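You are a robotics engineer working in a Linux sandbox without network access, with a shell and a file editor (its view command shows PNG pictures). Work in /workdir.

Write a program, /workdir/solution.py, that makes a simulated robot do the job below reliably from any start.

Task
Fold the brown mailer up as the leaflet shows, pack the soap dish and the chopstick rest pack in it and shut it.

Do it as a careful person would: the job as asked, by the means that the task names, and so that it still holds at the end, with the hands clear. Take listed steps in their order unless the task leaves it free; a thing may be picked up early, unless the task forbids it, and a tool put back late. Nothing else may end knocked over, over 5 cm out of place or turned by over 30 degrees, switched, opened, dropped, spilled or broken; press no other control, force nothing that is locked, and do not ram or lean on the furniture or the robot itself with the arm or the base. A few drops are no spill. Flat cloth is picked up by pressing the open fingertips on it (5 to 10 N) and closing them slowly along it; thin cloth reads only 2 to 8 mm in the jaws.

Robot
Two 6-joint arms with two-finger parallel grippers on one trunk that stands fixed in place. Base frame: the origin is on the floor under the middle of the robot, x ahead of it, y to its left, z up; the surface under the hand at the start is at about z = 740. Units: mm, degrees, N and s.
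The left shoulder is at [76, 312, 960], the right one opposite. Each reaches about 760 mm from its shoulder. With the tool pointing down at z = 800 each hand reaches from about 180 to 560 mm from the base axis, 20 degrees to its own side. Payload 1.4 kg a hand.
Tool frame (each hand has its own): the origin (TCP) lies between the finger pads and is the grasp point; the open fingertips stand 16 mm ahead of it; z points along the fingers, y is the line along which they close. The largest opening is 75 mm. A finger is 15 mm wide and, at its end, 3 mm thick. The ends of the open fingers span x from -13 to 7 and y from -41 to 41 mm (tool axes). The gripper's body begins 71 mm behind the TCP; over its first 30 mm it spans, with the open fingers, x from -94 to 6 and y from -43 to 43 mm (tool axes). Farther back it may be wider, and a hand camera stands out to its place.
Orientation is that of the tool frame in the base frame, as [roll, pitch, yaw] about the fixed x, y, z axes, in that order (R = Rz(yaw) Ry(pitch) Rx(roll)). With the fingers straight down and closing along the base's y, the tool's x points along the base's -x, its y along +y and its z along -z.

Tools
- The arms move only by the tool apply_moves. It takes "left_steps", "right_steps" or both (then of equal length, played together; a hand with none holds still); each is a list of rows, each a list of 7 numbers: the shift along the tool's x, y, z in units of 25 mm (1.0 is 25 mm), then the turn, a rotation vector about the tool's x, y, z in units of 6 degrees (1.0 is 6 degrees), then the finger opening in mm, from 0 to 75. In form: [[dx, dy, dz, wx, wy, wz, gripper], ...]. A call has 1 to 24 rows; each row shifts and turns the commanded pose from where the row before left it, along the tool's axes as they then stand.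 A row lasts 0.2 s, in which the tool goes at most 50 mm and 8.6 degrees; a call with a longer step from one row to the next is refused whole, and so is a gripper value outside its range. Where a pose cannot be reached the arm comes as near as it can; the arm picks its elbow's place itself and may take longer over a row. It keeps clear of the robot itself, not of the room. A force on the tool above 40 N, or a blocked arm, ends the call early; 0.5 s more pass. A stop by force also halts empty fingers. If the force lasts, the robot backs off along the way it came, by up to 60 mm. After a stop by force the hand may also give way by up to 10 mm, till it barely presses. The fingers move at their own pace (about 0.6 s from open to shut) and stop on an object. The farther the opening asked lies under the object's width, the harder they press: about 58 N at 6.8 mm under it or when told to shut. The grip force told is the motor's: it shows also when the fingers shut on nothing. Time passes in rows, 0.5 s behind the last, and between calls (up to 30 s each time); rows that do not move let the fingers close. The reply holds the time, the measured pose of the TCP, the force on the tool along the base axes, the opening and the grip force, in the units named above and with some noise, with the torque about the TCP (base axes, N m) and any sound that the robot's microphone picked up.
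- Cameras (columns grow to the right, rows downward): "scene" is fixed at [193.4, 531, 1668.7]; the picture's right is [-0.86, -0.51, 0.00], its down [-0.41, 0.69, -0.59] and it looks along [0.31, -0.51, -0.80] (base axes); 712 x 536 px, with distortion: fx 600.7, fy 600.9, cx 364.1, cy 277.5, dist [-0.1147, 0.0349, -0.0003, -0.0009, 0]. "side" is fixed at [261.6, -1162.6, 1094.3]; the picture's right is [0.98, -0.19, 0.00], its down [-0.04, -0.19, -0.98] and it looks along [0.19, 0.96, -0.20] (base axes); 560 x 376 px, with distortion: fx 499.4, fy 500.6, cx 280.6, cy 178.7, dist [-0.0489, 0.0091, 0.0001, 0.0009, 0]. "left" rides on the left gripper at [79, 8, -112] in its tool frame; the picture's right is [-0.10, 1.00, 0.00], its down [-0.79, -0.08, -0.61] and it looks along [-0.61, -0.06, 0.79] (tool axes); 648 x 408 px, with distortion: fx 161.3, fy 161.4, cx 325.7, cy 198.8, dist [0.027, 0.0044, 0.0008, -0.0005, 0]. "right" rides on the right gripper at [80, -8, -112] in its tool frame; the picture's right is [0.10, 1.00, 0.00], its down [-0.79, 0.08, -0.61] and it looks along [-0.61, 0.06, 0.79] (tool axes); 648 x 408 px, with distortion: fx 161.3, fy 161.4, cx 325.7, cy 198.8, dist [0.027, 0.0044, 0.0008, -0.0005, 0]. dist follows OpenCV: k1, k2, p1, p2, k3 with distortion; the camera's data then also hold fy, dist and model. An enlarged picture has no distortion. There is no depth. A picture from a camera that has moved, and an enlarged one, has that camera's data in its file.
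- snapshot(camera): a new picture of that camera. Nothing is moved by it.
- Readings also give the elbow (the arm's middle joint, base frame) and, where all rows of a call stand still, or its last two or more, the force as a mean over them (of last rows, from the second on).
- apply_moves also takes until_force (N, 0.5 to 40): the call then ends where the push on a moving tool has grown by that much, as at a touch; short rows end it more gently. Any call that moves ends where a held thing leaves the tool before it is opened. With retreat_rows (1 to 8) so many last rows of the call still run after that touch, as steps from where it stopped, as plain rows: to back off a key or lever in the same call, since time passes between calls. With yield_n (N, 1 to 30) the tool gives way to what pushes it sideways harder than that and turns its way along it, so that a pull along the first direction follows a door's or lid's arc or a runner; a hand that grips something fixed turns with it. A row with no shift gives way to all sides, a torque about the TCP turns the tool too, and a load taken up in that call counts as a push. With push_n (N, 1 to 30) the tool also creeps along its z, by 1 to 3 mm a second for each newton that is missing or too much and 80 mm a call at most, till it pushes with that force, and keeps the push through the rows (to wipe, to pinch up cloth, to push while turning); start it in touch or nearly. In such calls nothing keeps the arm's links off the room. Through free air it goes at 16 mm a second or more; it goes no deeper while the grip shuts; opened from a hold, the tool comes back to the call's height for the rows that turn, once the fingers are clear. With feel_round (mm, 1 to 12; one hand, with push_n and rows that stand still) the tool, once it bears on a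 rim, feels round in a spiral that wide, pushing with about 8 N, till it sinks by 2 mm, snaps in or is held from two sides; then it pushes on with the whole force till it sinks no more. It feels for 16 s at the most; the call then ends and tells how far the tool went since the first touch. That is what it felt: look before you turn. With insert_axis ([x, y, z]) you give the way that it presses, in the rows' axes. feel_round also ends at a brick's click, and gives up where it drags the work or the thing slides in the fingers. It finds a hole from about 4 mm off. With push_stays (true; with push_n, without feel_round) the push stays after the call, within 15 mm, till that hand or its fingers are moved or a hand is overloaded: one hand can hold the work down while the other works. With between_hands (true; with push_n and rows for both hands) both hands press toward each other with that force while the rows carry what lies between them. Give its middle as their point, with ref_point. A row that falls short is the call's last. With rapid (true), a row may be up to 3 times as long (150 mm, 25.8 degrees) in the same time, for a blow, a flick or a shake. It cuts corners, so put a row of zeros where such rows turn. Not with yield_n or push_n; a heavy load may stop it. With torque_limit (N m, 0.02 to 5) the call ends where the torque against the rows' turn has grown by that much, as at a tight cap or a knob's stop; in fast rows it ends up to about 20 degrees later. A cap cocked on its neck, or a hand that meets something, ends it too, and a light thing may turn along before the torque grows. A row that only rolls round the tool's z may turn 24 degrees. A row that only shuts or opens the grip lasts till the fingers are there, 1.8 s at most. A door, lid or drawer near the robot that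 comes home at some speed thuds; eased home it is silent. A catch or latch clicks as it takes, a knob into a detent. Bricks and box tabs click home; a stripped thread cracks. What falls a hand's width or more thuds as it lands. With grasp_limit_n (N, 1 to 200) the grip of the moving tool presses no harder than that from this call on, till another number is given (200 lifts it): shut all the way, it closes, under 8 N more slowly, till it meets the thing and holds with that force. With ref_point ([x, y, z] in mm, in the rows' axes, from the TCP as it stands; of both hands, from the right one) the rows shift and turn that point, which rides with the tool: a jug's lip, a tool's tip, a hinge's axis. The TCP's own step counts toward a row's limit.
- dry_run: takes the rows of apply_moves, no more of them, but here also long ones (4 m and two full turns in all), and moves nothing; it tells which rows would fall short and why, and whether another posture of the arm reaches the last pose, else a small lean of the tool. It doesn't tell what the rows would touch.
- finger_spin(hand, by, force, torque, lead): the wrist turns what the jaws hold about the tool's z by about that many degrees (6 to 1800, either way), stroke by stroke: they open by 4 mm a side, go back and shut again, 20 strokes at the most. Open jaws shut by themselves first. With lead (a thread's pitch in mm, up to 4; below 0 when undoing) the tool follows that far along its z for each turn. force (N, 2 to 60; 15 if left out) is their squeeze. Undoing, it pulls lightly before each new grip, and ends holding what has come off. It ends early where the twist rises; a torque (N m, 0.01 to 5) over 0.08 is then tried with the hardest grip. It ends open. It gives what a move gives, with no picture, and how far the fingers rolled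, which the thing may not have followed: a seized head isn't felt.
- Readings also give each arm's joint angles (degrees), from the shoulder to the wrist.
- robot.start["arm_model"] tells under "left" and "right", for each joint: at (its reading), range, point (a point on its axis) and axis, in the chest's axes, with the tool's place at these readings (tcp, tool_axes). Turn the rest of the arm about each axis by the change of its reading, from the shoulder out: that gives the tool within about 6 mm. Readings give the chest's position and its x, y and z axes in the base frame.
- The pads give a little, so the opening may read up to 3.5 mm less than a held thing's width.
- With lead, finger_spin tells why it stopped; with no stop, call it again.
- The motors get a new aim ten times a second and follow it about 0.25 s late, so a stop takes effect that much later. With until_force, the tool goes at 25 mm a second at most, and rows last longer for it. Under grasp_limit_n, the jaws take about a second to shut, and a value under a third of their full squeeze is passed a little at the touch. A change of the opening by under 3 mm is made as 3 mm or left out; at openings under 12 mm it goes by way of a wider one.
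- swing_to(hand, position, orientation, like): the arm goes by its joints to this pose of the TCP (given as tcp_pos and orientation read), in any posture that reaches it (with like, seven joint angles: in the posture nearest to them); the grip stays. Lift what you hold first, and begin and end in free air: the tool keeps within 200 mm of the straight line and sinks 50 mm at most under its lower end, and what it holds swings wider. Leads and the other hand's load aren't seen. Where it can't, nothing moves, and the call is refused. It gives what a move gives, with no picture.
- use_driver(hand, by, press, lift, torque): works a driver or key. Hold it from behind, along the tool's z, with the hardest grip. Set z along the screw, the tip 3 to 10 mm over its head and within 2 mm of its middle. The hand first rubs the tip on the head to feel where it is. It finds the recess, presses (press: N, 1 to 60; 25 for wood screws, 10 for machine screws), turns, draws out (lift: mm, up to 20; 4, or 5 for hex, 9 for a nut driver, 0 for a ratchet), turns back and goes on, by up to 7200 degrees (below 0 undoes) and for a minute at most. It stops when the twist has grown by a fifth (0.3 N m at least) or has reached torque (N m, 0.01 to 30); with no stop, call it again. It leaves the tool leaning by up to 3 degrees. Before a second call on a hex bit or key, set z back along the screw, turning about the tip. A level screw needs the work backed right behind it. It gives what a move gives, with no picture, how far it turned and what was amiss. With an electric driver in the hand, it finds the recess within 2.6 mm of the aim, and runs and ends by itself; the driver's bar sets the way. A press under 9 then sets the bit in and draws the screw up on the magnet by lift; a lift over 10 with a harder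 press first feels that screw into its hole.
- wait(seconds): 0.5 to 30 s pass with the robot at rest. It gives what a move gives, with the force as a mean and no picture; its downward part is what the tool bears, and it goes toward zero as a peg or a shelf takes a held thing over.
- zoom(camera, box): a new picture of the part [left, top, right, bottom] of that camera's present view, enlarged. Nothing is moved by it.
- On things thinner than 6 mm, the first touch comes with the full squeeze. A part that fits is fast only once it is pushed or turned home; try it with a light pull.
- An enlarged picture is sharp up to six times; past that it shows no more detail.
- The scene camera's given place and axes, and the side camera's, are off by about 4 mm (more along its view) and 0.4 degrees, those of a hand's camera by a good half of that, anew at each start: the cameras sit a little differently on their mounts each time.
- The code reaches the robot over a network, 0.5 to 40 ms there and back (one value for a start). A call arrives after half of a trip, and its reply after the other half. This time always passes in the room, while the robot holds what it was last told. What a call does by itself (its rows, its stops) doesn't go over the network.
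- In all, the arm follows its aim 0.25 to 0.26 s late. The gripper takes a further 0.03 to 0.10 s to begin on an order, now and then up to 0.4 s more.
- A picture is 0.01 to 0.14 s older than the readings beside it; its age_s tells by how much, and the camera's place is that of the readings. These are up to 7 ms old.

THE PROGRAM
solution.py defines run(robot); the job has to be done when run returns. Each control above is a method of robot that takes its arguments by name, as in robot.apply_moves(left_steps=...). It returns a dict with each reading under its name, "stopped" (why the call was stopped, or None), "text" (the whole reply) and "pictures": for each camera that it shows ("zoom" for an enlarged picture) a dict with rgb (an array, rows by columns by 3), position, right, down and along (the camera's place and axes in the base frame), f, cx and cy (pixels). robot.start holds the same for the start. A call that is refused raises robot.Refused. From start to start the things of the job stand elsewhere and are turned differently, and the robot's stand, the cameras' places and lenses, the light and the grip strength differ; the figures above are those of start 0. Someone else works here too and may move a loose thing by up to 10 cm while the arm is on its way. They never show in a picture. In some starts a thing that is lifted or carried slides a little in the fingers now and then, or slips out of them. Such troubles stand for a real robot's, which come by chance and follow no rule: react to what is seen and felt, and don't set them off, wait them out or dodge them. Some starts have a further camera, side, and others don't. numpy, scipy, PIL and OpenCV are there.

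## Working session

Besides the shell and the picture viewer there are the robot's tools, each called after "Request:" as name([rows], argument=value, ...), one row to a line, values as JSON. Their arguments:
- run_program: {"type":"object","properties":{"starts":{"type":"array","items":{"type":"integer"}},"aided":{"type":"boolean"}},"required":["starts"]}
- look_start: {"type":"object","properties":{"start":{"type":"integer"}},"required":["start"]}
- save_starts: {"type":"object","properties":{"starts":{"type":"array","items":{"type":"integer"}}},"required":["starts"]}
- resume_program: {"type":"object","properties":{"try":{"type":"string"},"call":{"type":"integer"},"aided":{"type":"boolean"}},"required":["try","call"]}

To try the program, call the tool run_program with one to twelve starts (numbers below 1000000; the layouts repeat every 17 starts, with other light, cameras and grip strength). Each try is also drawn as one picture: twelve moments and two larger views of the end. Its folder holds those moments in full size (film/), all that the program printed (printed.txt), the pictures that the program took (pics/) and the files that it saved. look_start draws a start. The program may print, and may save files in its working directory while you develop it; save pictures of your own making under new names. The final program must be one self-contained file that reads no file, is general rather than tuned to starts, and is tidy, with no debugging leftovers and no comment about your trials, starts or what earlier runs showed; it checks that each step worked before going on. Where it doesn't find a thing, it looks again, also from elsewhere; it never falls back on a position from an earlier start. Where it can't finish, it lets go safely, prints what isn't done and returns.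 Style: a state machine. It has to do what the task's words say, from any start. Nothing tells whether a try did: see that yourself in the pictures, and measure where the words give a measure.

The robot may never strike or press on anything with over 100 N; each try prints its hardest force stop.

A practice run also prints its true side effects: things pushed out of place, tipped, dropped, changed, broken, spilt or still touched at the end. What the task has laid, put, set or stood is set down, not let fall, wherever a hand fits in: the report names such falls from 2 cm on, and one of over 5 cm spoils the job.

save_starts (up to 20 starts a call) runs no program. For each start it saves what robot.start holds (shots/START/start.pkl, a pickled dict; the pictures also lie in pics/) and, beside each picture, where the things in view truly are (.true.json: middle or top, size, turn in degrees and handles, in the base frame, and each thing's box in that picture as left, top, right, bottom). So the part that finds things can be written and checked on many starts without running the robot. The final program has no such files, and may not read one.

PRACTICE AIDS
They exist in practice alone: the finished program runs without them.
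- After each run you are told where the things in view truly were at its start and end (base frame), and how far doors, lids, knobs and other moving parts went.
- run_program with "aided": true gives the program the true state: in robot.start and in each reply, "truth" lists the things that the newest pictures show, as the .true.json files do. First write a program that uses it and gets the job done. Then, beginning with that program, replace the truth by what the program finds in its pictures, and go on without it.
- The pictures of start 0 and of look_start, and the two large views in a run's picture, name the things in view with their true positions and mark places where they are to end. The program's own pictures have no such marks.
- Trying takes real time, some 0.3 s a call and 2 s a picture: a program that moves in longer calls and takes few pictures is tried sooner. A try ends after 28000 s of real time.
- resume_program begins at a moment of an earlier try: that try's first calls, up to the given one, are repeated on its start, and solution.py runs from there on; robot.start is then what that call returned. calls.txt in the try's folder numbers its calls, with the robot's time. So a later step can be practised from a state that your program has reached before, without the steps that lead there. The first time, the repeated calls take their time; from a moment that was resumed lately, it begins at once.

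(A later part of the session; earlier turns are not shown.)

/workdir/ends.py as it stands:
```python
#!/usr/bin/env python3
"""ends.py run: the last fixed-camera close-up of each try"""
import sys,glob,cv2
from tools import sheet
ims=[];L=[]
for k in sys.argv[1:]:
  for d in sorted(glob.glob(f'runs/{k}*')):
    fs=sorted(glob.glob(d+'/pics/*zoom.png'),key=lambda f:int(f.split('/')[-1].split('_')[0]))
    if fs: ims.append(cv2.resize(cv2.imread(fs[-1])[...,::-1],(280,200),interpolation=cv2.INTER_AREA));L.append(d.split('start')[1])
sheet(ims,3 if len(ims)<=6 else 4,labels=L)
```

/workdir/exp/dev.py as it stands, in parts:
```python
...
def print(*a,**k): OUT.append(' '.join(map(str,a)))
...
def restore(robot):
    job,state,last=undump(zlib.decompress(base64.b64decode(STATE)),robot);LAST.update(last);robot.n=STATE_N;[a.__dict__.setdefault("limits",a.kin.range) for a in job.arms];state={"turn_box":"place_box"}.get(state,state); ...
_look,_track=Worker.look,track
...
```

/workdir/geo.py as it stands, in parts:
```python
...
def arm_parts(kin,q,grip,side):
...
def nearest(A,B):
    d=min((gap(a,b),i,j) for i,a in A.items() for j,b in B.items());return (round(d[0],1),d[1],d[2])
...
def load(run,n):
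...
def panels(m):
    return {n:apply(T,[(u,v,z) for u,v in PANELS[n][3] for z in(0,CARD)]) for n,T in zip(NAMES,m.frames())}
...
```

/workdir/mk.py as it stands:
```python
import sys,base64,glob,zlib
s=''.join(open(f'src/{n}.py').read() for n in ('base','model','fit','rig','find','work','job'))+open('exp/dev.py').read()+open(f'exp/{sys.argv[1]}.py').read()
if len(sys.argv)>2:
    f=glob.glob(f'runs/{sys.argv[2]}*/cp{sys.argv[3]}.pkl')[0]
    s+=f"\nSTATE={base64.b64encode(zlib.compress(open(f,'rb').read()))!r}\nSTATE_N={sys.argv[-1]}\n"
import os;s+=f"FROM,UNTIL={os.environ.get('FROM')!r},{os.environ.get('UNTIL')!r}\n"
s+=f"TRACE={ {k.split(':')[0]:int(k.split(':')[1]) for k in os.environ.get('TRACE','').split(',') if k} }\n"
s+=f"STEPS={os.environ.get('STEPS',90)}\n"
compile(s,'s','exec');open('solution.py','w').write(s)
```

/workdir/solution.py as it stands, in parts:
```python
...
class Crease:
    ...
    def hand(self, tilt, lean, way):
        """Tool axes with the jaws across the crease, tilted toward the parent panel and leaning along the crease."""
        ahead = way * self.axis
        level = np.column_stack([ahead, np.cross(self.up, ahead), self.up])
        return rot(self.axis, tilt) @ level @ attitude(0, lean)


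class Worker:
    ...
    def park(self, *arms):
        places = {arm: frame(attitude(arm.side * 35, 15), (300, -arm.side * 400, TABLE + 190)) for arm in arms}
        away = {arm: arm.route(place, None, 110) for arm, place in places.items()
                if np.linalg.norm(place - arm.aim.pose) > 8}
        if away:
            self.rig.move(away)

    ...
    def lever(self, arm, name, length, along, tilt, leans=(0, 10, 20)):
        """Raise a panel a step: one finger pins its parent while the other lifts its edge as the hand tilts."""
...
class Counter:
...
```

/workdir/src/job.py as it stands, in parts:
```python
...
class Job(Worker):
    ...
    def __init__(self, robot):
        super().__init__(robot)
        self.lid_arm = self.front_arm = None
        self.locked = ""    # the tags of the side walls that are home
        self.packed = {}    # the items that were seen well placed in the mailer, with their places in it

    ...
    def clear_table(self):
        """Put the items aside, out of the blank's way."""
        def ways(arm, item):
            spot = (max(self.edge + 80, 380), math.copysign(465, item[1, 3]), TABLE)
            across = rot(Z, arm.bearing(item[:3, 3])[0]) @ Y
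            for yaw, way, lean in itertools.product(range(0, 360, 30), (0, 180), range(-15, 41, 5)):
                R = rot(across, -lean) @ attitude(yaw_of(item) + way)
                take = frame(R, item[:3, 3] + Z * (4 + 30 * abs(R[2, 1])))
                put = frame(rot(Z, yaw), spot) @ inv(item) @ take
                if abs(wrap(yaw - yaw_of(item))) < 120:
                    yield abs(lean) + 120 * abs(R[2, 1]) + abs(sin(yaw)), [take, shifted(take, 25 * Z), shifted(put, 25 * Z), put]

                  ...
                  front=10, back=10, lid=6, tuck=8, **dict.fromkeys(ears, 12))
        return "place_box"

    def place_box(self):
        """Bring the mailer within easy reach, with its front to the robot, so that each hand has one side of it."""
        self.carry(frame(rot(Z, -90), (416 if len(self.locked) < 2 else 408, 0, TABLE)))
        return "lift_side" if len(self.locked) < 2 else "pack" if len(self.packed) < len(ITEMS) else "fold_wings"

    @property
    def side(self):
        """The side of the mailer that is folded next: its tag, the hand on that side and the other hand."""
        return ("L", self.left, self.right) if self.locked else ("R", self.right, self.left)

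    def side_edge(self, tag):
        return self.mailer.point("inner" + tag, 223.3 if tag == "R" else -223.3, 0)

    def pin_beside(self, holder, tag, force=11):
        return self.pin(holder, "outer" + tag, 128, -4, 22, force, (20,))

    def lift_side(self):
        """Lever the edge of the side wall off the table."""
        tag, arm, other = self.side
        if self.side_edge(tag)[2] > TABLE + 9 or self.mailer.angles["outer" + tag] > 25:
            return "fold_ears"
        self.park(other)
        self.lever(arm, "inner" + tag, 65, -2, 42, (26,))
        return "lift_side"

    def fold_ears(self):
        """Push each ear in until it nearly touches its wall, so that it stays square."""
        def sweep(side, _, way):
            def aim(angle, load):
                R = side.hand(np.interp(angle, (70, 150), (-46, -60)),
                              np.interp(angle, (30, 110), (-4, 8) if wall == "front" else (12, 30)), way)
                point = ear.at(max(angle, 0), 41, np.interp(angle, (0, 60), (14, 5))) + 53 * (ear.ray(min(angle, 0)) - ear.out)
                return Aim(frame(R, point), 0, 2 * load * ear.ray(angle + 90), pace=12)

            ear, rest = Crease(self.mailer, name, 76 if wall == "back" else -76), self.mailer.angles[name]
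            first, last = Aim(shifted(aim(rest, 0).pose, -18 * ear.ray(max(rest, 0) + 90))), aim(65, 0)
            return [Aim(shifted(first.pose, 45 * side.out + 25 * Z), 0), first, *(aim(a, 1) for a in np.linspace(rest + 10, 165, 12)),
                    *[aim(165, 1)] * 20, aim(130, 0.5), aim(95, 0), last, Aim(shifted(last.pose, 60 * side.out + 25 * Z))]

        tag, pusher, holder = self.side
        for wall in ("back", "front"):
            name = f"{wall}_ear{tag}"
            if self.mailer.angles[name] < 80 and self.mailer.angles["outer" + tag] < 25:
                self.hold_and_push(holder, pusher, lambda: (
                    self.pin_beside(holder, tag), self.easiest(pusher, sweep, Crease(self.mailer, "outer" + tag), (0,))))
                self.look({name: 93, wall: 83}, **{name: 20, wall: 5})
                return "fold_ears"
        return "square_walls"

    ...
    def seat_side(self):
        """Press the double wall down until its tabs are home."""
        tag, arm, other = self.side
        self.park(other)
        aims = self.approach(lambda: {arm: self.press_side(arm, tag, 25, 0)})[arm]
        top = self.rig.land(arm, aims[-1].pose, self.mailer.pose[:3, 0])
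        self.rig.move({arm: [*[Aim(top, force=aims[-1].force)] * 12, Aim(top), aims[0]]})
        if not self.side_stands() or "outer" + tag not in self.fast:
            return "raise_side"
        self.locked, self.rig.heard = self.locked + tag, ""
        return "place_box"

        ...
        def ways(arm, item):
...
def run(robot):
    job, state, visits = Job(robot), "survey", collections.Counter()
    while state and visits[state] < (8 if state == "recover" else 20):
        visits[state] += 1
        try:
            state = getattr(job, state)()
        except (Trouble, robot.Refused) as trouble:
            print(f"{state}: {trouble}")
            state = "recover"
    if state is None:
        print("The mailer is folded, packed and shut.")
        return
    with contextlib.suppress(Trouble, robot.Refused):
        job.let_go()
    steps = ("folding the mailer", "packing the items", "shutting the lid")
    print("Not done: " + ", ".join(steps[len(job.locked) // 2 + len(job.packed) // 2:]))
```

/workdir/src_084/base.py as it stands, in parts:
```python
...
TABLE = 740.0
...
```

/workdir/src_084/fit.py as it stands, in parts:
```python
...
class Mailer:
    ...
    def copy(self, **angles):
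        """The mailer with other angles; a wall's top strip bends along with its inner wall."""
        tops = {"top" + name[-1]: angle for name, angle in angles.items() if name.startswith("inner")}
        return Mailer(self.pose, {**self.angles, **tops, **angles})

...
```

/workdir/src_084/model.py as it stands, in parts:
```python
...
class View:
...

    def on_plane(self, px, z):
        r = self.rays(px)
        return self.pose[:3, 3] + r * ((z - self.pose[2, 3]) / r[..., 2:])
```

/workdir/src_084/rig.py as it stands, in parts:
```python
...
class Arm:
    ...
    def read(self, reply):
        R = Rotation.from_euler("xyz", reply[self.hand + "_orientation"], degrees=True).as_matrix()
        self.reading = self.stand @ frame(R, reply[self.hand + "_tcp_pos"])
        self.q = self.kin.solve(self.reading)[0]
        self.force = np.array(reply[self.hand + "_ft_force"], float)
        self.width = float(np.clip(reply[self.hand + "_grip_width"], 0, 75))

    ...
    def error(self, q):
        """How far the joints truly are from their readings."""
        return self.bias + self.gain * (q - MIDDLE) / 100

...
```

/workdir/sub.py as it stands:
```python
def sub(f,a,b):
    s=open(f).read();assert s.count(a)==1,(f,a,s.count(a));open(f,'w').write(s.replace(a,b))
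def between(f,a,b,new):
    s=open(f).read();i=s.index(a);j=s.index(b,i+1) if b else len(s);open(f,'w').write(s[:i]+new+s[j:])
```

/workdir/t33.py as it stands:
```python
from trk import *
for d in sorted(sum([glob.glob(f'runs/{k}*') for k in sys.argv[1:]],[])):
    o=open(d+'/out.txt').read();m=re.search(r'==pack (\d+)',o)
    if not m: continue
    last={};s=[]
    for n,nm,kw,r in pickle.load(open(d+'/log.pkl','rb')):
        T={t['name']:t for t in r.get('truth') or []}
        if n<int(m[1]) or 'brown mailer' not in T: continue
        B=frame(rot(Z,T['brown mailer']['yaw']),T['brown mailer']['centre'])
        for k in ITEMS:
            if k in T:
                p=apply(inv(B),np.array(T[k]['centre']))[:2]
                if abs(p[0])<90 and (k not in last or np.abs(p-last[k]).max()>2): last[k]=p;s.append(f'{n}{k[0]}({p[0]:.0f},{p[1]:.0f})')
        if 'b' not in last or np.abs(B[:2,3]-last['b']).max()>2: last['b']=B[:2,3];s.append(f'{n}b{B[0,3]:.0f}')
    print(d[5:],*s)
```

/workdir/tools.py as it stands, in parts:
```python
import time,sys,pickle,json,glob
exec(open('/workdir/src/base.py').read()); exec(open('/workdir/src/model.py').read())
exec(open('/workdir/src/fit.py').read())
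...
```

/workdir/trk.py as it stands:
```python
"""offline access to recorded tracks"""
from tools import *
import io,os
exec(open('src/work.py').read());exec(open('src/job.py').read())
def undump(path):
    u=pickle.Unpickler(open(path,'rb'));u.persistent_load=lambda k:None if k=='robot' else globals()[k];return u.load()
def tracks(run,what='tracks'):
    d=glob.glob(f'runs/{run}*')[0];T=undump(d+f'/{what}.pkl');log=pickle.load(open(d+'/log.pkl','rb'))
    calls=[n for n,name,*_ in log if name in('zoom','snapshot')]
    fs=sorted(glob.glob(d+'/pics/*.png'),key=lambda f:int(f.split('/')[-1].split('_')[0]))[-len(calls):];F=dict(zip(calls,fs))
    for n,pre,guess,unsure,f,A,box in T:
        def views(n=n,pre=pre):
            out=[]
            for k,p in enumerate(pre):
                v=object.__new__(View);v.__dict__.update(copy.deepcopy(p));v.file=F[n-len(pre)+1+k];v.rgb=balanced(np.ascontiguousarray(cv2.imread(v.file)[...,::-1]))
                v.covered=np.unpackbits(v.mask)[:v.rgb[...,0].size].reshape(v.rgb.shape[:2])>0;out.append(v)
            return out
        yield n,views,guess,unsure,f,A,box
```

```bash
cd /workdir && python3 t33.py 086; grep -n -E '==|tilt' runs/086*/out.txt | cut -c1-100 | head -20
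```

```text
(no output)
```

```bash
cd /workdir && UNTIL=fold_tuck TRACE=hold_and_push:2 python3 mk.py all 078_start7 503
```

```text
(no output)
```

Request:
resume_program(try="078_start7", call=503, aided=true)

```text
start 7: the program ran to its end; ended at 787 s after 275 calls; force stops 0; side effects: none; picture: runs/087_start7/film.png
truly, at the start (base frame, mm): brown mailer middle [425.0, 58.0, 741.0], turned -51.0 degrees; soap dish middle [485.0, 368.0, 749.0], turned 174.0 degrees; brown mailer inside top [428.0, 60.0, 743.0], turned -51.0 degrees; chopstick rest pack middle [447.0, -270.0, 748.0], turned 27.0 degrees; brown mailer left outer wall middle [344.0, 157.0, 741.0], turned to -0.0 degrees (shut 90.0, open 0.0); brown mailer left wall top middle [323.0, 183.0, 741.0], turned to 0.0 degrees (shut 90.0, open 0.0); brown mailer left front ear middle [283.0, 97.0, 741.0], turned to -0.0 degrees (shut 90.0, open 0.0); brown mailer left inner wall middle [303.0, 209.0, 741.0], turned to 0.0 degrees (shut 90.0, open 0.0); brown mailer front wall middle [357.0, 3.0, 741.0], turned to 0.0 degrees (shut 90.0, open 0.0); brown mailer left back ear middle [417.0, 205.0, 741.0], turned to 0.0 degrees (shut 90.0, open 0.0); brown mailer right front ear middle [434.0, -90.0, 741.0], turned to -0.0 degrees (shut 90.0, open 0.0); brown mailer back wall middle [493.0, 113.0, 741.0], turned to -0.0 degrees (shut 90.0, open 0.0); brown mailer left lid wing middle [492.0, 252.0, 741.0], turned to 0.0 degrees (shut 90.0, open 0.0); brown mailer right outer wall middle [506.0, -42.0, 741.0], turned to -0.0 degrees (shut 90.0, open 0.0); brown mailer lid middle [560.0, 167.0, 741.0], turned to -0.0 degrees (shut 90.0, open 0.0); brown mailer right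 wall top middle [527.0, -68.0, 741.0], turned to 0.0 degrees (shut 90.0, open 0.0)
truly, at the end (base frame, mm): brown mailer middle [415.0, 2.0, 741.0], turned -90.0 degrees; soap dish middle [418.0, 37.0, 752.0], turned -178.0 degrees; brown mailer inside top [419.0, 2.0, 743.0], turned -90.0 degrees; chopstick rest pack middle [425.0, -28.0, 751.0], turned -3.0 degrees; brown mailer tuck flap middle [501.0, 2.0, 934.0], turned to 28.4 degrees (shut 90.0, open 0.0); brown mailer left lid wing middle [468.0, 86.0, 862.0], turned to 99.4 degrees (shut 90.0, open 0.0); brown mailer lid middle [489.0, 2.0, 855.0], turned to -19.1 degrees (shut 90.0, open 0.0); brown mailer left wall top middle [415.0, 98.0, 801.0], turned to 92.7 degrees (shut 90.0, open 0.0); brown mailer right lid wing middle [468.0, -81.0, 862.0], turned to 100.7 degrees (shut 90.0, open 0.0); brown mailer left outer wall middle [415.0, 101.0, 772.0], turned to 89.6 degrees (shut 90.0, open 0.0); brown mailer left inner wall middle [415.0, 94.0, 772.0], turned to 86.6 degrees (shut 90.0, open 0.0); brown mailer right wall top middle [415.0, -93.0, 801.0], turned to 93.1 degrees (shut 90.0, open 0.0); brown mailer back wall middle [472.0, 2.0, 772.0], turned to 91.0 degrees (shut 90.0, open 0.0); brown mailer right back ear middle [446.0, -93.0, 770.0], turned to 89.5 degrees (shut 90.0, open 0.0); brown mailer right inner wall middle [415.0, -89.0, 772.0], turned to 86.2 degrees (shut 90.0, open 0.0); brown mailer front wall middle [357.0, 2.0, 771.0], turned to 89.5 degrees (shut 90.0, open 0.0)
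truly, parts that move: brown mailer left outer wall turns from 90 (shut) to 0 (open) degrees: -0 at the start, -0 to 89.6 on the way, 89.6 at the end; brown mailer left wall top turns from 90 (shut) to 0 (open) degrees: 0 at the start, 0 to 92.8 on the way, 92.7 at the end; brown mailer left front ear turns from 90 (shut) to 0 (open) degrees: -0 at the start, -0 to 90 on the way, 89.6 at the end; brown mailer left inner wall turns from 90 (shut) to 0 (open) degrees: 0 at the start, 0 to 86.6 on the way, 86.6 at the end; brown mailer front wall turns from 90 (shut) to 0 (open) degrees: 0 at the start, 0 to 89.5 on the way, 89.5 at the end; brown mailer left back ear turns from 90 (shut) to 0 (open) degrees: 0 at the start, 0 to 90 on the way, 89.5 at the end; brown mailer right front ear turns from 90 (shut) to 0 (open) degrees: -0 at the start, -0 to 89.5 on the way, 89.5 at the end; brown mailer back wall turns from 90 (shut) to 0 (open) degrees: -0 at the start, -0 to 91.3 on the way, 91 at the end
real 281 ==fold_tuck 778
```

```bash
cd /workdir && python3 t33.py 087; grep -E '==|tilt|!' runs/087*/out.txt | cut -c1-100 | head -20;  grep -A12 '==fold_wings' runs/087*/out.txt | cut -c1-80
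```

```text
087_start7 504b420 528s(-35,-2) 529s(-34,1) 532s(-34,8) 532b426 562c(32,0) 566c(31,13) 566b433 582b413 599s(-35,3) 599c(30,10) 599b424 619b416 695b421 715b415
==pack 503
==place_box 575
==fold_wings 586
==fold_tuck 778
==fold_wings 586
 601 e[ 0  1 -4]w1 lid=-17 tuck=37
 618 e[-2  5 -4]w1 wingR=18
 621 e[ 1  2 -9]w1 lid=-21 wingR=28 tuck=40
 624 e[ 2  1 -9]w1 wingR=63
 627 e[ 0  4 -4]w1 wingR=100
 630 e[-1  3 -4]w1 wingR=129
 633 e[ 3  2 -3]w1 wingR=164
 636 e[ 2  1 -4]w1 wingR=172
 654 e[ 1  2 -4]w1 wingR=160
 657 e[ 0  3 -3]w1 wingR=133
 660 e[ 2  0 -2]w1 wingR=101
 669 e[ -5   3 -13]w36 lid=-18 tuck=28
```

```bash
cd /workdir && grep -H -i 'lean' runs/0[6-8]*/out.txt | cut -c6-170; cat src/base.py; ls *.py | tr '\n' ' '
```

```text
067_start3/out.txt:   ! 438 the left forearm leant on something, up to 4 N
067_start3/out.txt:   ! 439 the left forearm leant on something, up to 4 N
069_start14/out.txt:   ! 275 the left forearm leant on something, up to 5 N
069_start2/out.txt:   ! 239 the left forearm leant on something, up to 5 N
069_start3/out.txt:   ! 259 the left forearm leant on something, up to 7 N
069_start3/out.txt:   ! 260 the left forearm leant on something, up to 5 N
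069_start5/out.txt:   ! 214 the right forearm leant on something, up to 5 N
069_start8/out.txt:   ! 226 the right forearm leant on something, up to 7 N
069_start8/out.txt:   ! 227 the right forearm leant on something, up to 5 N
073_start7/out.txt:   ! 195 the right forearm leant on something, up to 6 N
078_start11/out.txt:   ! 227 the right forearm leant on something, up to 6 N
078_start13/out.txt:   ! 269 the left forearm leant on something, up to 7 N
078_start13/out.txt:   ! 270 the left forearm leant on something, up to 4 N
import collections
import contextlib
import copy
import itertools
import math
import re

import cv2
import numpy as np
from scipy import ndimage, optimize
from scipy.spatial.transform import Rotation

HANDS = ("left", "right")
TABLE = 740.0
X, Y, Z = np.eye(3)


def vec(*a):
    return np.array(a, float)


def unit(v):
    v = np.asarray(v, float)
    return v / np.linalg.norm(v)


def rot(axis, deg):
    return cv2.Rodrigues(unit(axis) * math.radians(deg))[0]


def rotvec(R):
    """Rotation vector of R in degrees."""
    return np.degrees(Rotation.from_matrix(R).as_rotvec())


def from_rotvec(w):
    return cv2.Rodrigues(np.radians(np.asarray(w, float)))[0]


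def frame(R=None, p=(0, 0, 0)):
    T = np.eye(4)
    if R is not None:
        T[:3, :3] = R
    T[:3, 3] = p
    return T


def inv(T):
    return frame(T[:3, :3].T, -T[:3, :3].T @ T[:3, 3])


def apply(T, pts):
    return np.asarray(pts, float) @ T[:3, :3].T + T[:3, 3]


def about(point, axis, deg):
    R = rot(axis, deg)
    return frame(R, np.asarray(point, float) - R @ point)


def blend(A, B, s):
    R = A[:3, :3] @ from_rotvec(s * rotvec(A[:3, :3].T @ B[:3, :3]))
    return frame(R, A[:3, 3] + s * (B[:3, 3] - A[:3, 3]))


def wrap(deg):
    return (deg + 180) % 360 - 180


def sin(deg):
    return np.sin(np.radians(deg))


def cos(deg):
    return np.cos(np.radians(deg))


def atan2(y, x):
    return np.degrees(np.arctan2(y, x))


def yaw_of(T):
    return atan2(T[1, 0], T[0, 0])


def shifted(T, d):
    return frame(T[:3, :3], T[:3, 3] + d)


class Kinematics:
    """Forward and inverse kinematics of one arm, from the model that the robot gives."""

    USED = [0, 1, 3, 4, 5, 6]

    def __init__(self, start, hand):
        model = start["arm_model"][hand]
        self.side = 1 if hand == "right" else -1
        self.chest = frame(Rotation.from_matrix(np.array(start["chest axes"]).T).as_matrix(), start["chest position"])
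        self.at, self.range, self.points, self.axes = (np.array(model[key], float)[self.USED]
                                                       for key in ("at", "range", "point", "axis"))
        self.tool = frame(Rotation.from_matrix(np.array(model["tool_axes"]).T).as_matrix(), model["tcp"])
        tool, points, _ = self.chain(vec(0, 0, 90, 90, 90, 0))
        tool, (self.base, self.shoulder, elbow, knuckle, roll, _) = inv(self.chest) @ tool, apply(inv(self.chest), points)
        self.upper, self.fore = np.linalg.norm(elbow - self.shoulder), np.linalg.norm(knuckle - elbow)
        self.crook = atan2(knuckle[2] - elbow[2], knuckle[0] - elbow[0])
        self.link = knuckle[2] - roll[2]
        self.wrist = apply(inv(tool), knuckle - self.link * Z)

    def chain(self, q):
        """The tool's pose, and a point on each joint's axis with that axis."""
        T, points, axes = self.chest, [], []
        for p, a, d in zip(self.points, self.axes, q - self.at):
            points.append(apply(T, p))
            axes.append(T[:3, :3] @ unit(a))
            T = T @ about(p, a, d)
        return T @ self.tool, np.array(points), np.array(axes)

    def solve(self, T):
        """Joint angles for tool poses, and the degrees left to the nearest limit (below 0: out of reach)."""
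        T = inv(self.chest) @ T
        x, z, wrist = T[..., :3, 0], T[..., :3, 2], T[..., :3, :3] @ self.wrist + T[..., :3, 3]
        out = (wrist - self.base) * (1, 1, 0)
        radius = np.linalg.norm(out, axis=-1)
        out = out / radius[..., None]
        pitch = atan2(np.sum(z * out, -1), z[..., 2]) % 360
        swing = -np.degrees(np.arcsin(np.sum(z * np.cross(Z, out), -1).clip(-1, 1)))
        axis = cos(pitch)[..., None] * out - sin(pitch)[..., None] * Z
        roll = atan2(np.sum(np.cross(axis, x) * z, -1), np.sum(axis * x, -1))
        ahead = radius - (self.shoulder - self.base)[0] - self.link * sin(pitch)
        up = wrist[..., 2] - self.shoulder[2] - self.link * cos(pitch)
        stretch = (ahead ** 2 + up ** 2 - self.upper ** 2 - self.fore ** 2) / (2 * self.upper * self.fore)
        bend = np.degrees(np.arccos(stretch.clip(-1, 1)))
        lift = atan2(ahead, up) - atan2(self.fore * sin(bend), self.upper + self.fore * cos(bend))
        q = np.stack([self.side * atan2(out[..., 1], out[..., 0]), lift, bend + self.crook,
                      pitch - lift - bend - self.crook, 90 + self.side * swing, self.side * roll], -1)
        room = np.minimum(q - self.range[:, 0], self.range[:, 1] - q).min(-1)
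        return q, np.minimum(room, (bend - 15) / 2)
a.py at.py dry.py e.py ends.py geo.py lg.py lq.py lt.py mk.py pk.py rect.py replay.py show.py solution.py sub.py t10.py t11.py t12.py t13.py t14.py t15.py t16.py t17.py t18.py t19.py t2.py t20.py t21.py t22.py t23.py t24.py t25.py t26.py t27.py t28.py t29.py t3.py t30.py t31.py t32.py t33.py t4.py t5.py t6.py t7.py t8.py t9.py tools.py trk.py truthtab.py tt.py 
```

```bash
cd /workdir && sed -n 1,60p geo.py | cut -c1-220
```

```text
from tools import *
from scipy.spatial import ConvexHull
def cyl(a,b,r,n=10):
    a,b=np.array(a,float),np.array(b,float);d=unit(b-a);e=unit(np.cross(d,X if abs(d[0])<.8 else Y));f=np.cross(d,e)
    return np.array([p+r*(e*math.cos(t)+f*math.sin(t)) for p in (a,b) for t in np.arange(n)*2*math.pi/n])
def arm_parts(kin,q,grip,side):
    T,P,A=kin.chain(q);out={}
    for k,h in enumerate(hand_hulls(grip)): out[f'h{k}']=apply(T,h)
    Rc=rot(Y,-38);c=vec(80,-8*side,-112)
    out['cam']=apply(T,np.array([(x,y,z) for x in(-10,10) for y in(-10,10) for z in(-21,0)])@Rc.T+c)
    out['stalk']=apply(T,cyl((-20,0,-124),c+Rc@vec(0,0,-13),6,4))
    out['motor']=cyl(P[4]+A[4]*8,P[4]-A[4]*48,33)
    j=P[4]+A[4]*((P[5]-P[4])@A[4])
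    out['link']=cyl(P[3],P[3]+(j-P[3])*.6,33)
    out['j4']=cyl(P[3]-35*A[3],P[3]+35*A[3],30)
    d=unit(P[3]-P[2]);n=np.cross(d,A[2])
    out['fore']=cyl(P[2]+60*d+45*n,P[3],30)
    out['upper']=cyl(P[1],P[2],36)
    return out
def draw_parts(im,view,parts,s=1,col=(0,255,255)):
    for h in parts.values():
        px=(view.project(h)+.5)*s-.5
        cv2.polylines(im,[cv2.convexHull((px*16).astype(np.int32))],True,col,1,cv2.LINE_AA,4)

import base64
def gap(a,b):
    ca,cb=a.mean(0),b.mean(0);far=np.linalg.norm(ca-cb)-np.linalg.norm(a-ca,axis=1).max()-np.linalg.norm(b-cb,axis=1).max()
    if far>80: return far
    D=(a[:,None]-b[None]).reshape(-1,3)
    w=optimize.nnls(np.vstack([D.T,np.full(len(D),100.)]),vec(0,0,0,100),maxiter=5000)[0]
    return float(np.linalg.norm(D.T@w/w.sum()))
def nearest(A,B):
    d=min((gap(a,b),i,j) for i,a in A.items() for j,b in B.items());return (round(d[0],1),d[1],d[2])
SLAB={'slab':np.array([(x,y,z) for x in(-60,160) for y in(-430,430) for z in(785,845)],float)}
def load(run,n):
    import __main__
    def rich(o):
        if isinstance(o,tuple) and len(o)==3 and isinstance(o[0],str) and o[0]=='@':
            x=object.__new__(globals()[o[1]]); x.__dict__.update(rich(o[2])); return x
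        if isinstance(o,dict): return {k:rich(v) for k,v in o.items()}
        if isinstance(o,list): return [rich(v) for v in o]
        return o
    return rich(pickle.load(open(glob.glob(f'/workdir/runs/{run}*/cp{n}.pkl')[0],'rb')))
def posed(arm,aim,cmd=False):
    p=aim.pose[:3,3];b=math.degrees(math.atan2(p[1]+300*arm.side,p[0]-60))
    q,room=arm.kin.solve(aim.pose@inv(TIP))
    if cmd:
        _,P,A=arm.kin.chain(q);q=q+GIVE*np.einsum("ni,ni->n",np.cross(p-P,aim.force),A)/1000
        room=min(room,float(np.min(np.minimum(q-arm.kin.range[:,0],arm.kin.range[:,1]-q))))
    return arm_parts(arm.kin,q,aim.grip or 0,arm.side),q,room
def panels(m):
    return {n:apply(T,[(u,v,z) for u,v in PANELS[n][3] for z in(0,CARD)]) for n,T in zip(NAMES,m.frames())}
def check(aims,m=None,tag=''):
    C={a:posed(a,x,True) for a,x in aims.items()};Rl={a:posed(a,x)[0] for a,x in aims.items()};s=tag
    for a,(p,q,room) in C.items():
        low=min((h[:,2].min()-TABLE,k) for k,h in Rl[a].items() if k not in('h0','h4'))
        s+=f' | {a.hand[0]} room {room:.0f} slab {nearest(p,SLAB)[0]:.0f} low {low[0]:.0f}{low[1]}'
        if m:
            for k,h in panels(m).items():
                d=nearest(Rl[a],{k:h})
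```

```bash
cd /workdir && cat > t34.py <<'E'
from trk import *
import geo
ims=[]
for run,N in (('078_start11',227),('078_start13',269),('078_start13',270),('069_start8',226),('069_start3',259),('069_start2',239)):
    d='runs/'+run;cps=sorted(int(f.split('cp')[-1][:-4]) for f in glob.glob(d+'/cp*.pkl'));job=undump(f'{d}/cp{[c for c in cps if c<N][-1]}.pkl')[0]
    r=[x for x in pickle.load(open(d+'/log.pkl','rb')) if x[0]==N][0][3]
    P={}
    for a in job.arms: a.read(r);P[a]=geo.arm_parts(a.kin,a.q+a.error(a.q),a.width,a.side)
    f=job.front_arm;m=job.mailer.copy(front=149,back=156,lid=-46)
    arm={k:P[f][k] for k in('fore','j4','link','motor','upper')}
    print(run,N,'other',geo.nearest(arm,P[job.lid_arm]),'slab',geo.nearest(arm,geo.SLAB)[:2],'card',geo.nearest(arm,geo.panels(m)),'hand-card',geo.nearest(P[f],{k:v for k,v in geo.panels(m).items() if k in('lid','tuck')}),'low',round(min(h[:,2].min() for h in arm.values())-TABLE),'xmax',round(max(h[:,0].max() for h in arm.values())),job.far)
E
python3 t34.py
```

```text
078_start11 227 other (np.float64(94.2), 'motor', 'h7') slab (93.3, 'upper') card (0.0, 'motor', 'tuck') hand-card (0.0, 'motor', 'tuck') low 153 xmax 498 728.0
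078_start13 269 other (np.float64(93.6), 'motor', 'h2') slab (97.0, 'upper') card (0.0, 'motor', 'tuck') hand-card (0.0, 'motor', 'tuck') low 147 xmax 427 652.0
078_start13 270 other (np.float64(136.0), 'motor', 'h2') slab (92.0, 'upper') card (66.0, 'motor', 'tuck') hand-card (23.5, 'h4', 'lid') low 80 xmax 420 652.0
069_start8 226 other (np.float64(88.6), 'motor', 'h7') slab (93.2, 'upper') card (0.0, 'motor', 'tuck') hand-card (0.0, 'h8', 'tuck') low 151 xmax 472 664.0
069_start3 259 other (np.float64(88.9), 'motor', 'h2') slab (95.5, 'upper') card (0.0, 'motor', 'tuck') hand-card (0.0, 'h8', 'tuck') low 142 xmax 454 680.0
069_start2 239 other (np.float64(82.9), 'motor', 'h2') slab (94.3, 'upper') card (0.0, 'motor', 'tuck') hand-card (0.0, 'h9', 'tuck') low 142 xmax 453 672.0
```

```bash
cd /workdir && ls pics | head -30; python3 - <<'E'
import cv2,pickle,numpy as np
im=np.ascontiguousarray(pickle.load(open('shots/6/start.pkl','rb'))['pictures']['side']['rgb'][...,::-1]);h,w=im.shape[:2]
src=np.float32([[276,55],[389,70],[342,178],[240,141]])*[w/440,h/310]
M=cv2.getPerspectiveTransform(src.astype(np.float32),np.float32([[0,0],[700,0],[700,480],[0,480]]));cv2.imwrite('pics/m.png',cv2.warpPerspective(im,M,(700,480),flags=cv2.INTER_CUBIC))
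E
```

```text
m.png
m0.png
m1.png
m2.png
r.png
```

View /workdir/pics/m.png

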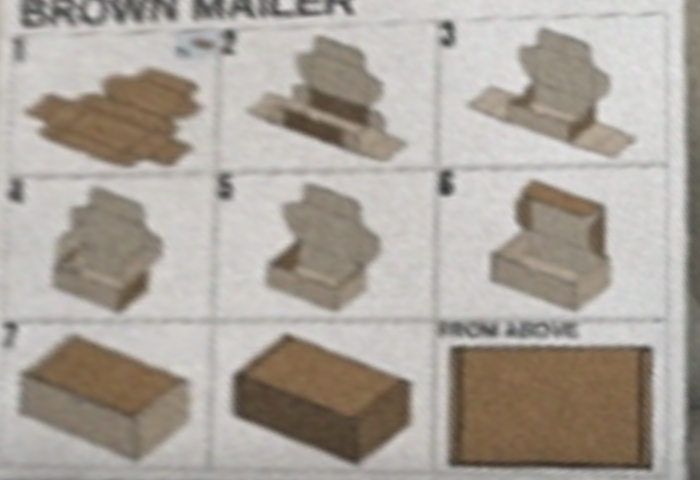

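```bash
cd /workdir && cp -r src src_087 && cat > final.py <<'E'
import re,ast,collections
HEAD='''"""Fold a brown mailer from its flat blank, pack a soap dish and a chopstick rest pack in it, and shut it.

The job is a state machine (class Job) that follows the leaflet: front and back walls, ears, right side wall,
left side wall, then the items, the lid's flaps and the lid. After each step a model of the mailer is fitted
to new pictures, and what it shows decides the next state. Units are mm, degrees and N.
"""
'''
TITLES=dict(model='The mailer and the cameras',fit='Fitting the mailer to pictures',rig='Moving the arms',find='Finding things',work='Skills',job='The state machine')
s=HEAD+open('src/base.py').read()
for n,t in TITLES.items(): s=s.rstrip('\n')+f'\n\n\n# ---- {t} '.ljust(103,'-')+'\n\n'+open(f'src/{n}.py').read().lstrip('\n')
s=''.join(l for l in s.splitlines(True) if 'FOUND' not in l);s=re.sub(r'\n{4,}','\n\n\n',s)
tree=ast.parse(s);words=collections.Counter(re.findall(r'\w+',re.sub(r'""".*?"""|#[^\n]*','',s,flags=re.S)))
defs={n.name for n in ast.walk(tree) if isinstance(n,(ast.FunctionDef,ast.ClassDef))}|{n.id for n in ast.walk(tree) if isinstance(n,ast.Name) and isinstance(n.ctx,ast.Store)}|{n.attr for n in ast.walk(tree) if isinstance(n,ast.Attribute) and isinstance(n.ctx,ast.Store)}
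print('unused:',[d for d in defs if words[d]<2])
for f in ast.walk(tree):
    if isinstance(f,ast.FunctionDef):
        loads={n.id for n in ast.walk(f) if isinstance(n,ast.Name) and isinstance(n.ctx,ast.Load)}
        un=[x for x in {n.id for n in ast.walk(f) if isinstance(n,ast.Name) and isinstance(n.ctx,ast.Store)}|{a.arg for a in f.args.args} if x not in loads and x not in('_','self')]
        if un: print(f.name,un)
open('solution.py','w').write(s);print(s.count('\n'),'lines, longest',max(map(len,s.split('\n'))))
E
python3 final.py; cp solution.py solution_087_final.py
python3 - <<'E'
from sub import *
J='src/job.py'
sub(J,'return "lift_side" if len','return "lift_sides" if len')
between(J,'    @property\n    def side(self):','    def side_edge','''    @property
    def sides(self):
        """The sides that are still to be folded, in their order; for each its tag, the hand on that side and the other hand."""
        return [("R", self.right, self.left), ("L", self.left, self.right)][self.locked:]

''')
between(J,'    def lift_side(self):','    def fold_ears','''    def lift_sides(self):
        """Lever the edges of the side walls off the table."""
        for tag, arm, other in self.sides:
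            if self.side_edge(tag)[2] < TABLE + 9 and self.mailer.angles["outer" + tag] < 25:
                self.park(other)
                self.lever(arm, "inner" + tag, 65, -2, 42, (26,))
                return "lift_sides"
        return "fold_ears"

''')
sub(J,'''        tag, pusher, holder = self.side
        for wall in ("back", "front"):
''','''        for (tag, pusher, holder), wall in itertools.product(self.sides[::-1], ("back", "front")):
''')
s=open(J).read();import re
s=re.sub(r'self\.side\b','self.sides[0]',s)
s=s.replace('''        self.locked = ""    # the tags of the side walls that are home''','''        self.locked = 0     # how many side walls are home''')
s=s.replace('416 if len(self.locked) < 2 else 408','416 if self.sides else 408').replace('"lift_sides" if len(self.locked) < 2','"lift_sides" if self.sides').replace('self.locked + tag, ""','self.locked + 1, ""').replace('len(job.locked) // 2','job.locked // 2')
s=s.replace('except (Trouble, robot.Refused) as trouble','except (Trouble, ValueError, robot.Refused) as trouble')
open(J,'w').write(s)
E
grep -n 'locked' src/job.py; for s in 19 27; do awk '/^==lift_side/{f=1} /^==pack/{f=0} f' runs/085_start$s/out.txt | grep -v '^==\|!' | sed -E 's/^\[[0-9]+\] q[.0-9]+ //; s/\. */ /g' | tr -s ' ' | tr '\n' ';'; echo; done; head -20 dry.py | cut -c1-200
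```

```text
unused: ['run', 'on_plane']
ways ['arm']
1856 lines, longest 139
13:        self.locked = 0     # how many side walls are home
143:        return [("R", self.right, self.left), ("L", self.left, self.right)][self.locked:]
287:        self.locked, self.rig.heard = self.locked + 1, ""
467:    print("Not done: " + ", ".join(steps[job.locked // 2 + len(job.packed) // 2:]))
[414 6 ] -94 innerR=8 ;[414 6 ] -94 beR=97 back=80 ;[415 6 ] -94 feR=100 front=82 ;[419 4 ] -92 front=90 ;[417 3 ] -93 back=91 ;[417 3 ] -93 front=90 back=91 outerR=40 innerR=12 feR=99 beR=100 ;[417 3 ] -93 front=91 back=91 outerR=49 innerR=29 feR=98 beR=95 ;[417 1 ] -94 front=91 back=90 outerR=90 innerR=90 feR=90 beR=90 ;[417 2 ] -94 front=89 back=91 outerR=90 innerR=90 feR=90 beR=90 ;[417 -2 ] -93 innerL=5 ;[417 -2 ] -94 beL=99 back=89 ;[418 -2 ] -94 feL=97 front=90 ;[418 -1 ] -93 front=89 back=90 outerL=49 innerL=1 feL=98 beL=97 ;[419 -1 ] -94 front=89 back=90 outerL=47 innerL=26 feL=94 beL=95 ;[419 -0 ] -94 front=91 back=90 outerL=90 innerL=90 feL=90 beL=90 ;[420 0 ] -93 front=89 back=90 outerL=90 innerL=90 feL=90 beL=90 ;
[415 6 ] -89 innerR=9 ;[415 7 ] -89 beR=98 back=80 ;[415 6 ] -89 feR=99 front=83 ;[420 5 ] -86 front=90 ;[418 4 ] -88 back=91 ;[418 5 ] -88 front=91 back=91 outerR=51 innerR=-3 feR=99 beR=100 ;[418 4 ] -88 front=91 back=91 outerR=49 innerR=28 feR=94 beR=94 ;[419 4 ] -87 front=91 back=91 outerR=90 innerR=90 feR=90 beR=90 ;[419 4 ] -87 front=91 back=91 outerR=90 innerR=90 feR=90 beR=90 ;[419 -1 ] -87 innerL=7 ;[421 -1 ] -88 beL=96 back=90 ;[421 -1 ] -88 feL=99 front=91 ;[421 -1 ] -88 front=90 back=89 outerL=40 innerL=10 feL=96 beL=95 ;[420 -1 ] -88 front=90 back=90 outerL=47 innerL=29 feL=97 beL=96 ;[422 -0 ] -88 front=91 back=89 outerL=90 innerL=90 feL=90 beL=90 ;[422 0 ]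 -88 front=91 back=89 outerL=90 innerL=90 feL=90 beL=90 ;[402 1 ] -90 front=89 ;
"""kinematic dry run of solution.py: joint room, slab, table, panel and arm-arm clearance"""
import sys,traceback,geo,builtins,numpy as np,os
G={'__name__':'dry','DRY':True};exec(open('solution.py').read(),G)
Arm,Rig,Worker,Job=G['Arm'],G['Rig'],G['Worker'],G['Job'];P=builtins.print
def where(): return '<'.join(f'{f.name}:{f.lineno}' for f in traceback.extract_stack()[::-1] if f.filename=='<string>' and f.name not in('move','send','<listcomp>','<dictcomp>','run','play','main'))[:
row0=Arm.row
def row(s,aim):
    r=row0(s,aim);qc,room=s.kin.solve(s.command);s.__dict__.setdefault('trace',[]).append((qc,room,aim.grip,s.q_aim));s.last=s.trace[-1];return r
Arm.row=row
ROWS=[0];JOB=[];PANEL=os.environ.get('PANEL','lid tuck wingL wingR').split()
def send(s,rows,squeeze):
    n=max(map(len,rows.values()));ROWS[0]+=n+2.5;s.robot.n+=1;w=[(99,)]*5
    f=sys._getframe()
    while f and not isinstance(f.f_locals.get('self',f.f_locals.get('job')),Worker): f=f.f_back
    m=f.f_locals.get('self',f.f_locals.get('job')).mailer
    for i in sorted({*range(0,n,3),n-1}):
        C={}
        for a in s.arms.values():
            q,room,g,qa=a.trace[i] if a.hand in rows else getattr(a,'last',(a.q,99,a.width,a.q))
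            C[a]=geo.arm_parts(a.kin,q,g,a.side)
```

```bash
cd /workdir && python3 - <<'E'
from sub import *
between('src/model.py','\n    def on_plane',None,'')
sub('src/job.py','''        def ways(arm, item):
            slot''','''        def ways(_, item):
            slot''')
sub('exp/dev.py','robot.n=STATE_N;','robot.n=STATE_N;job.locked=len(job.locked) if isinstance(job.locked,str) else job.locked;')
E
python3 final.py; grep -n 'def rays' -A8 src/model.py | head -3; grep -c 'rays' solution.py; python3 mk.py all
```

```text
unused: ['run', 'rays']
1851 lines, longest 139
108:    def rays(self, px):
109-        d = (np.asarray(px, float) - self.c) / self.f
110-        n = d.copy()
1
```

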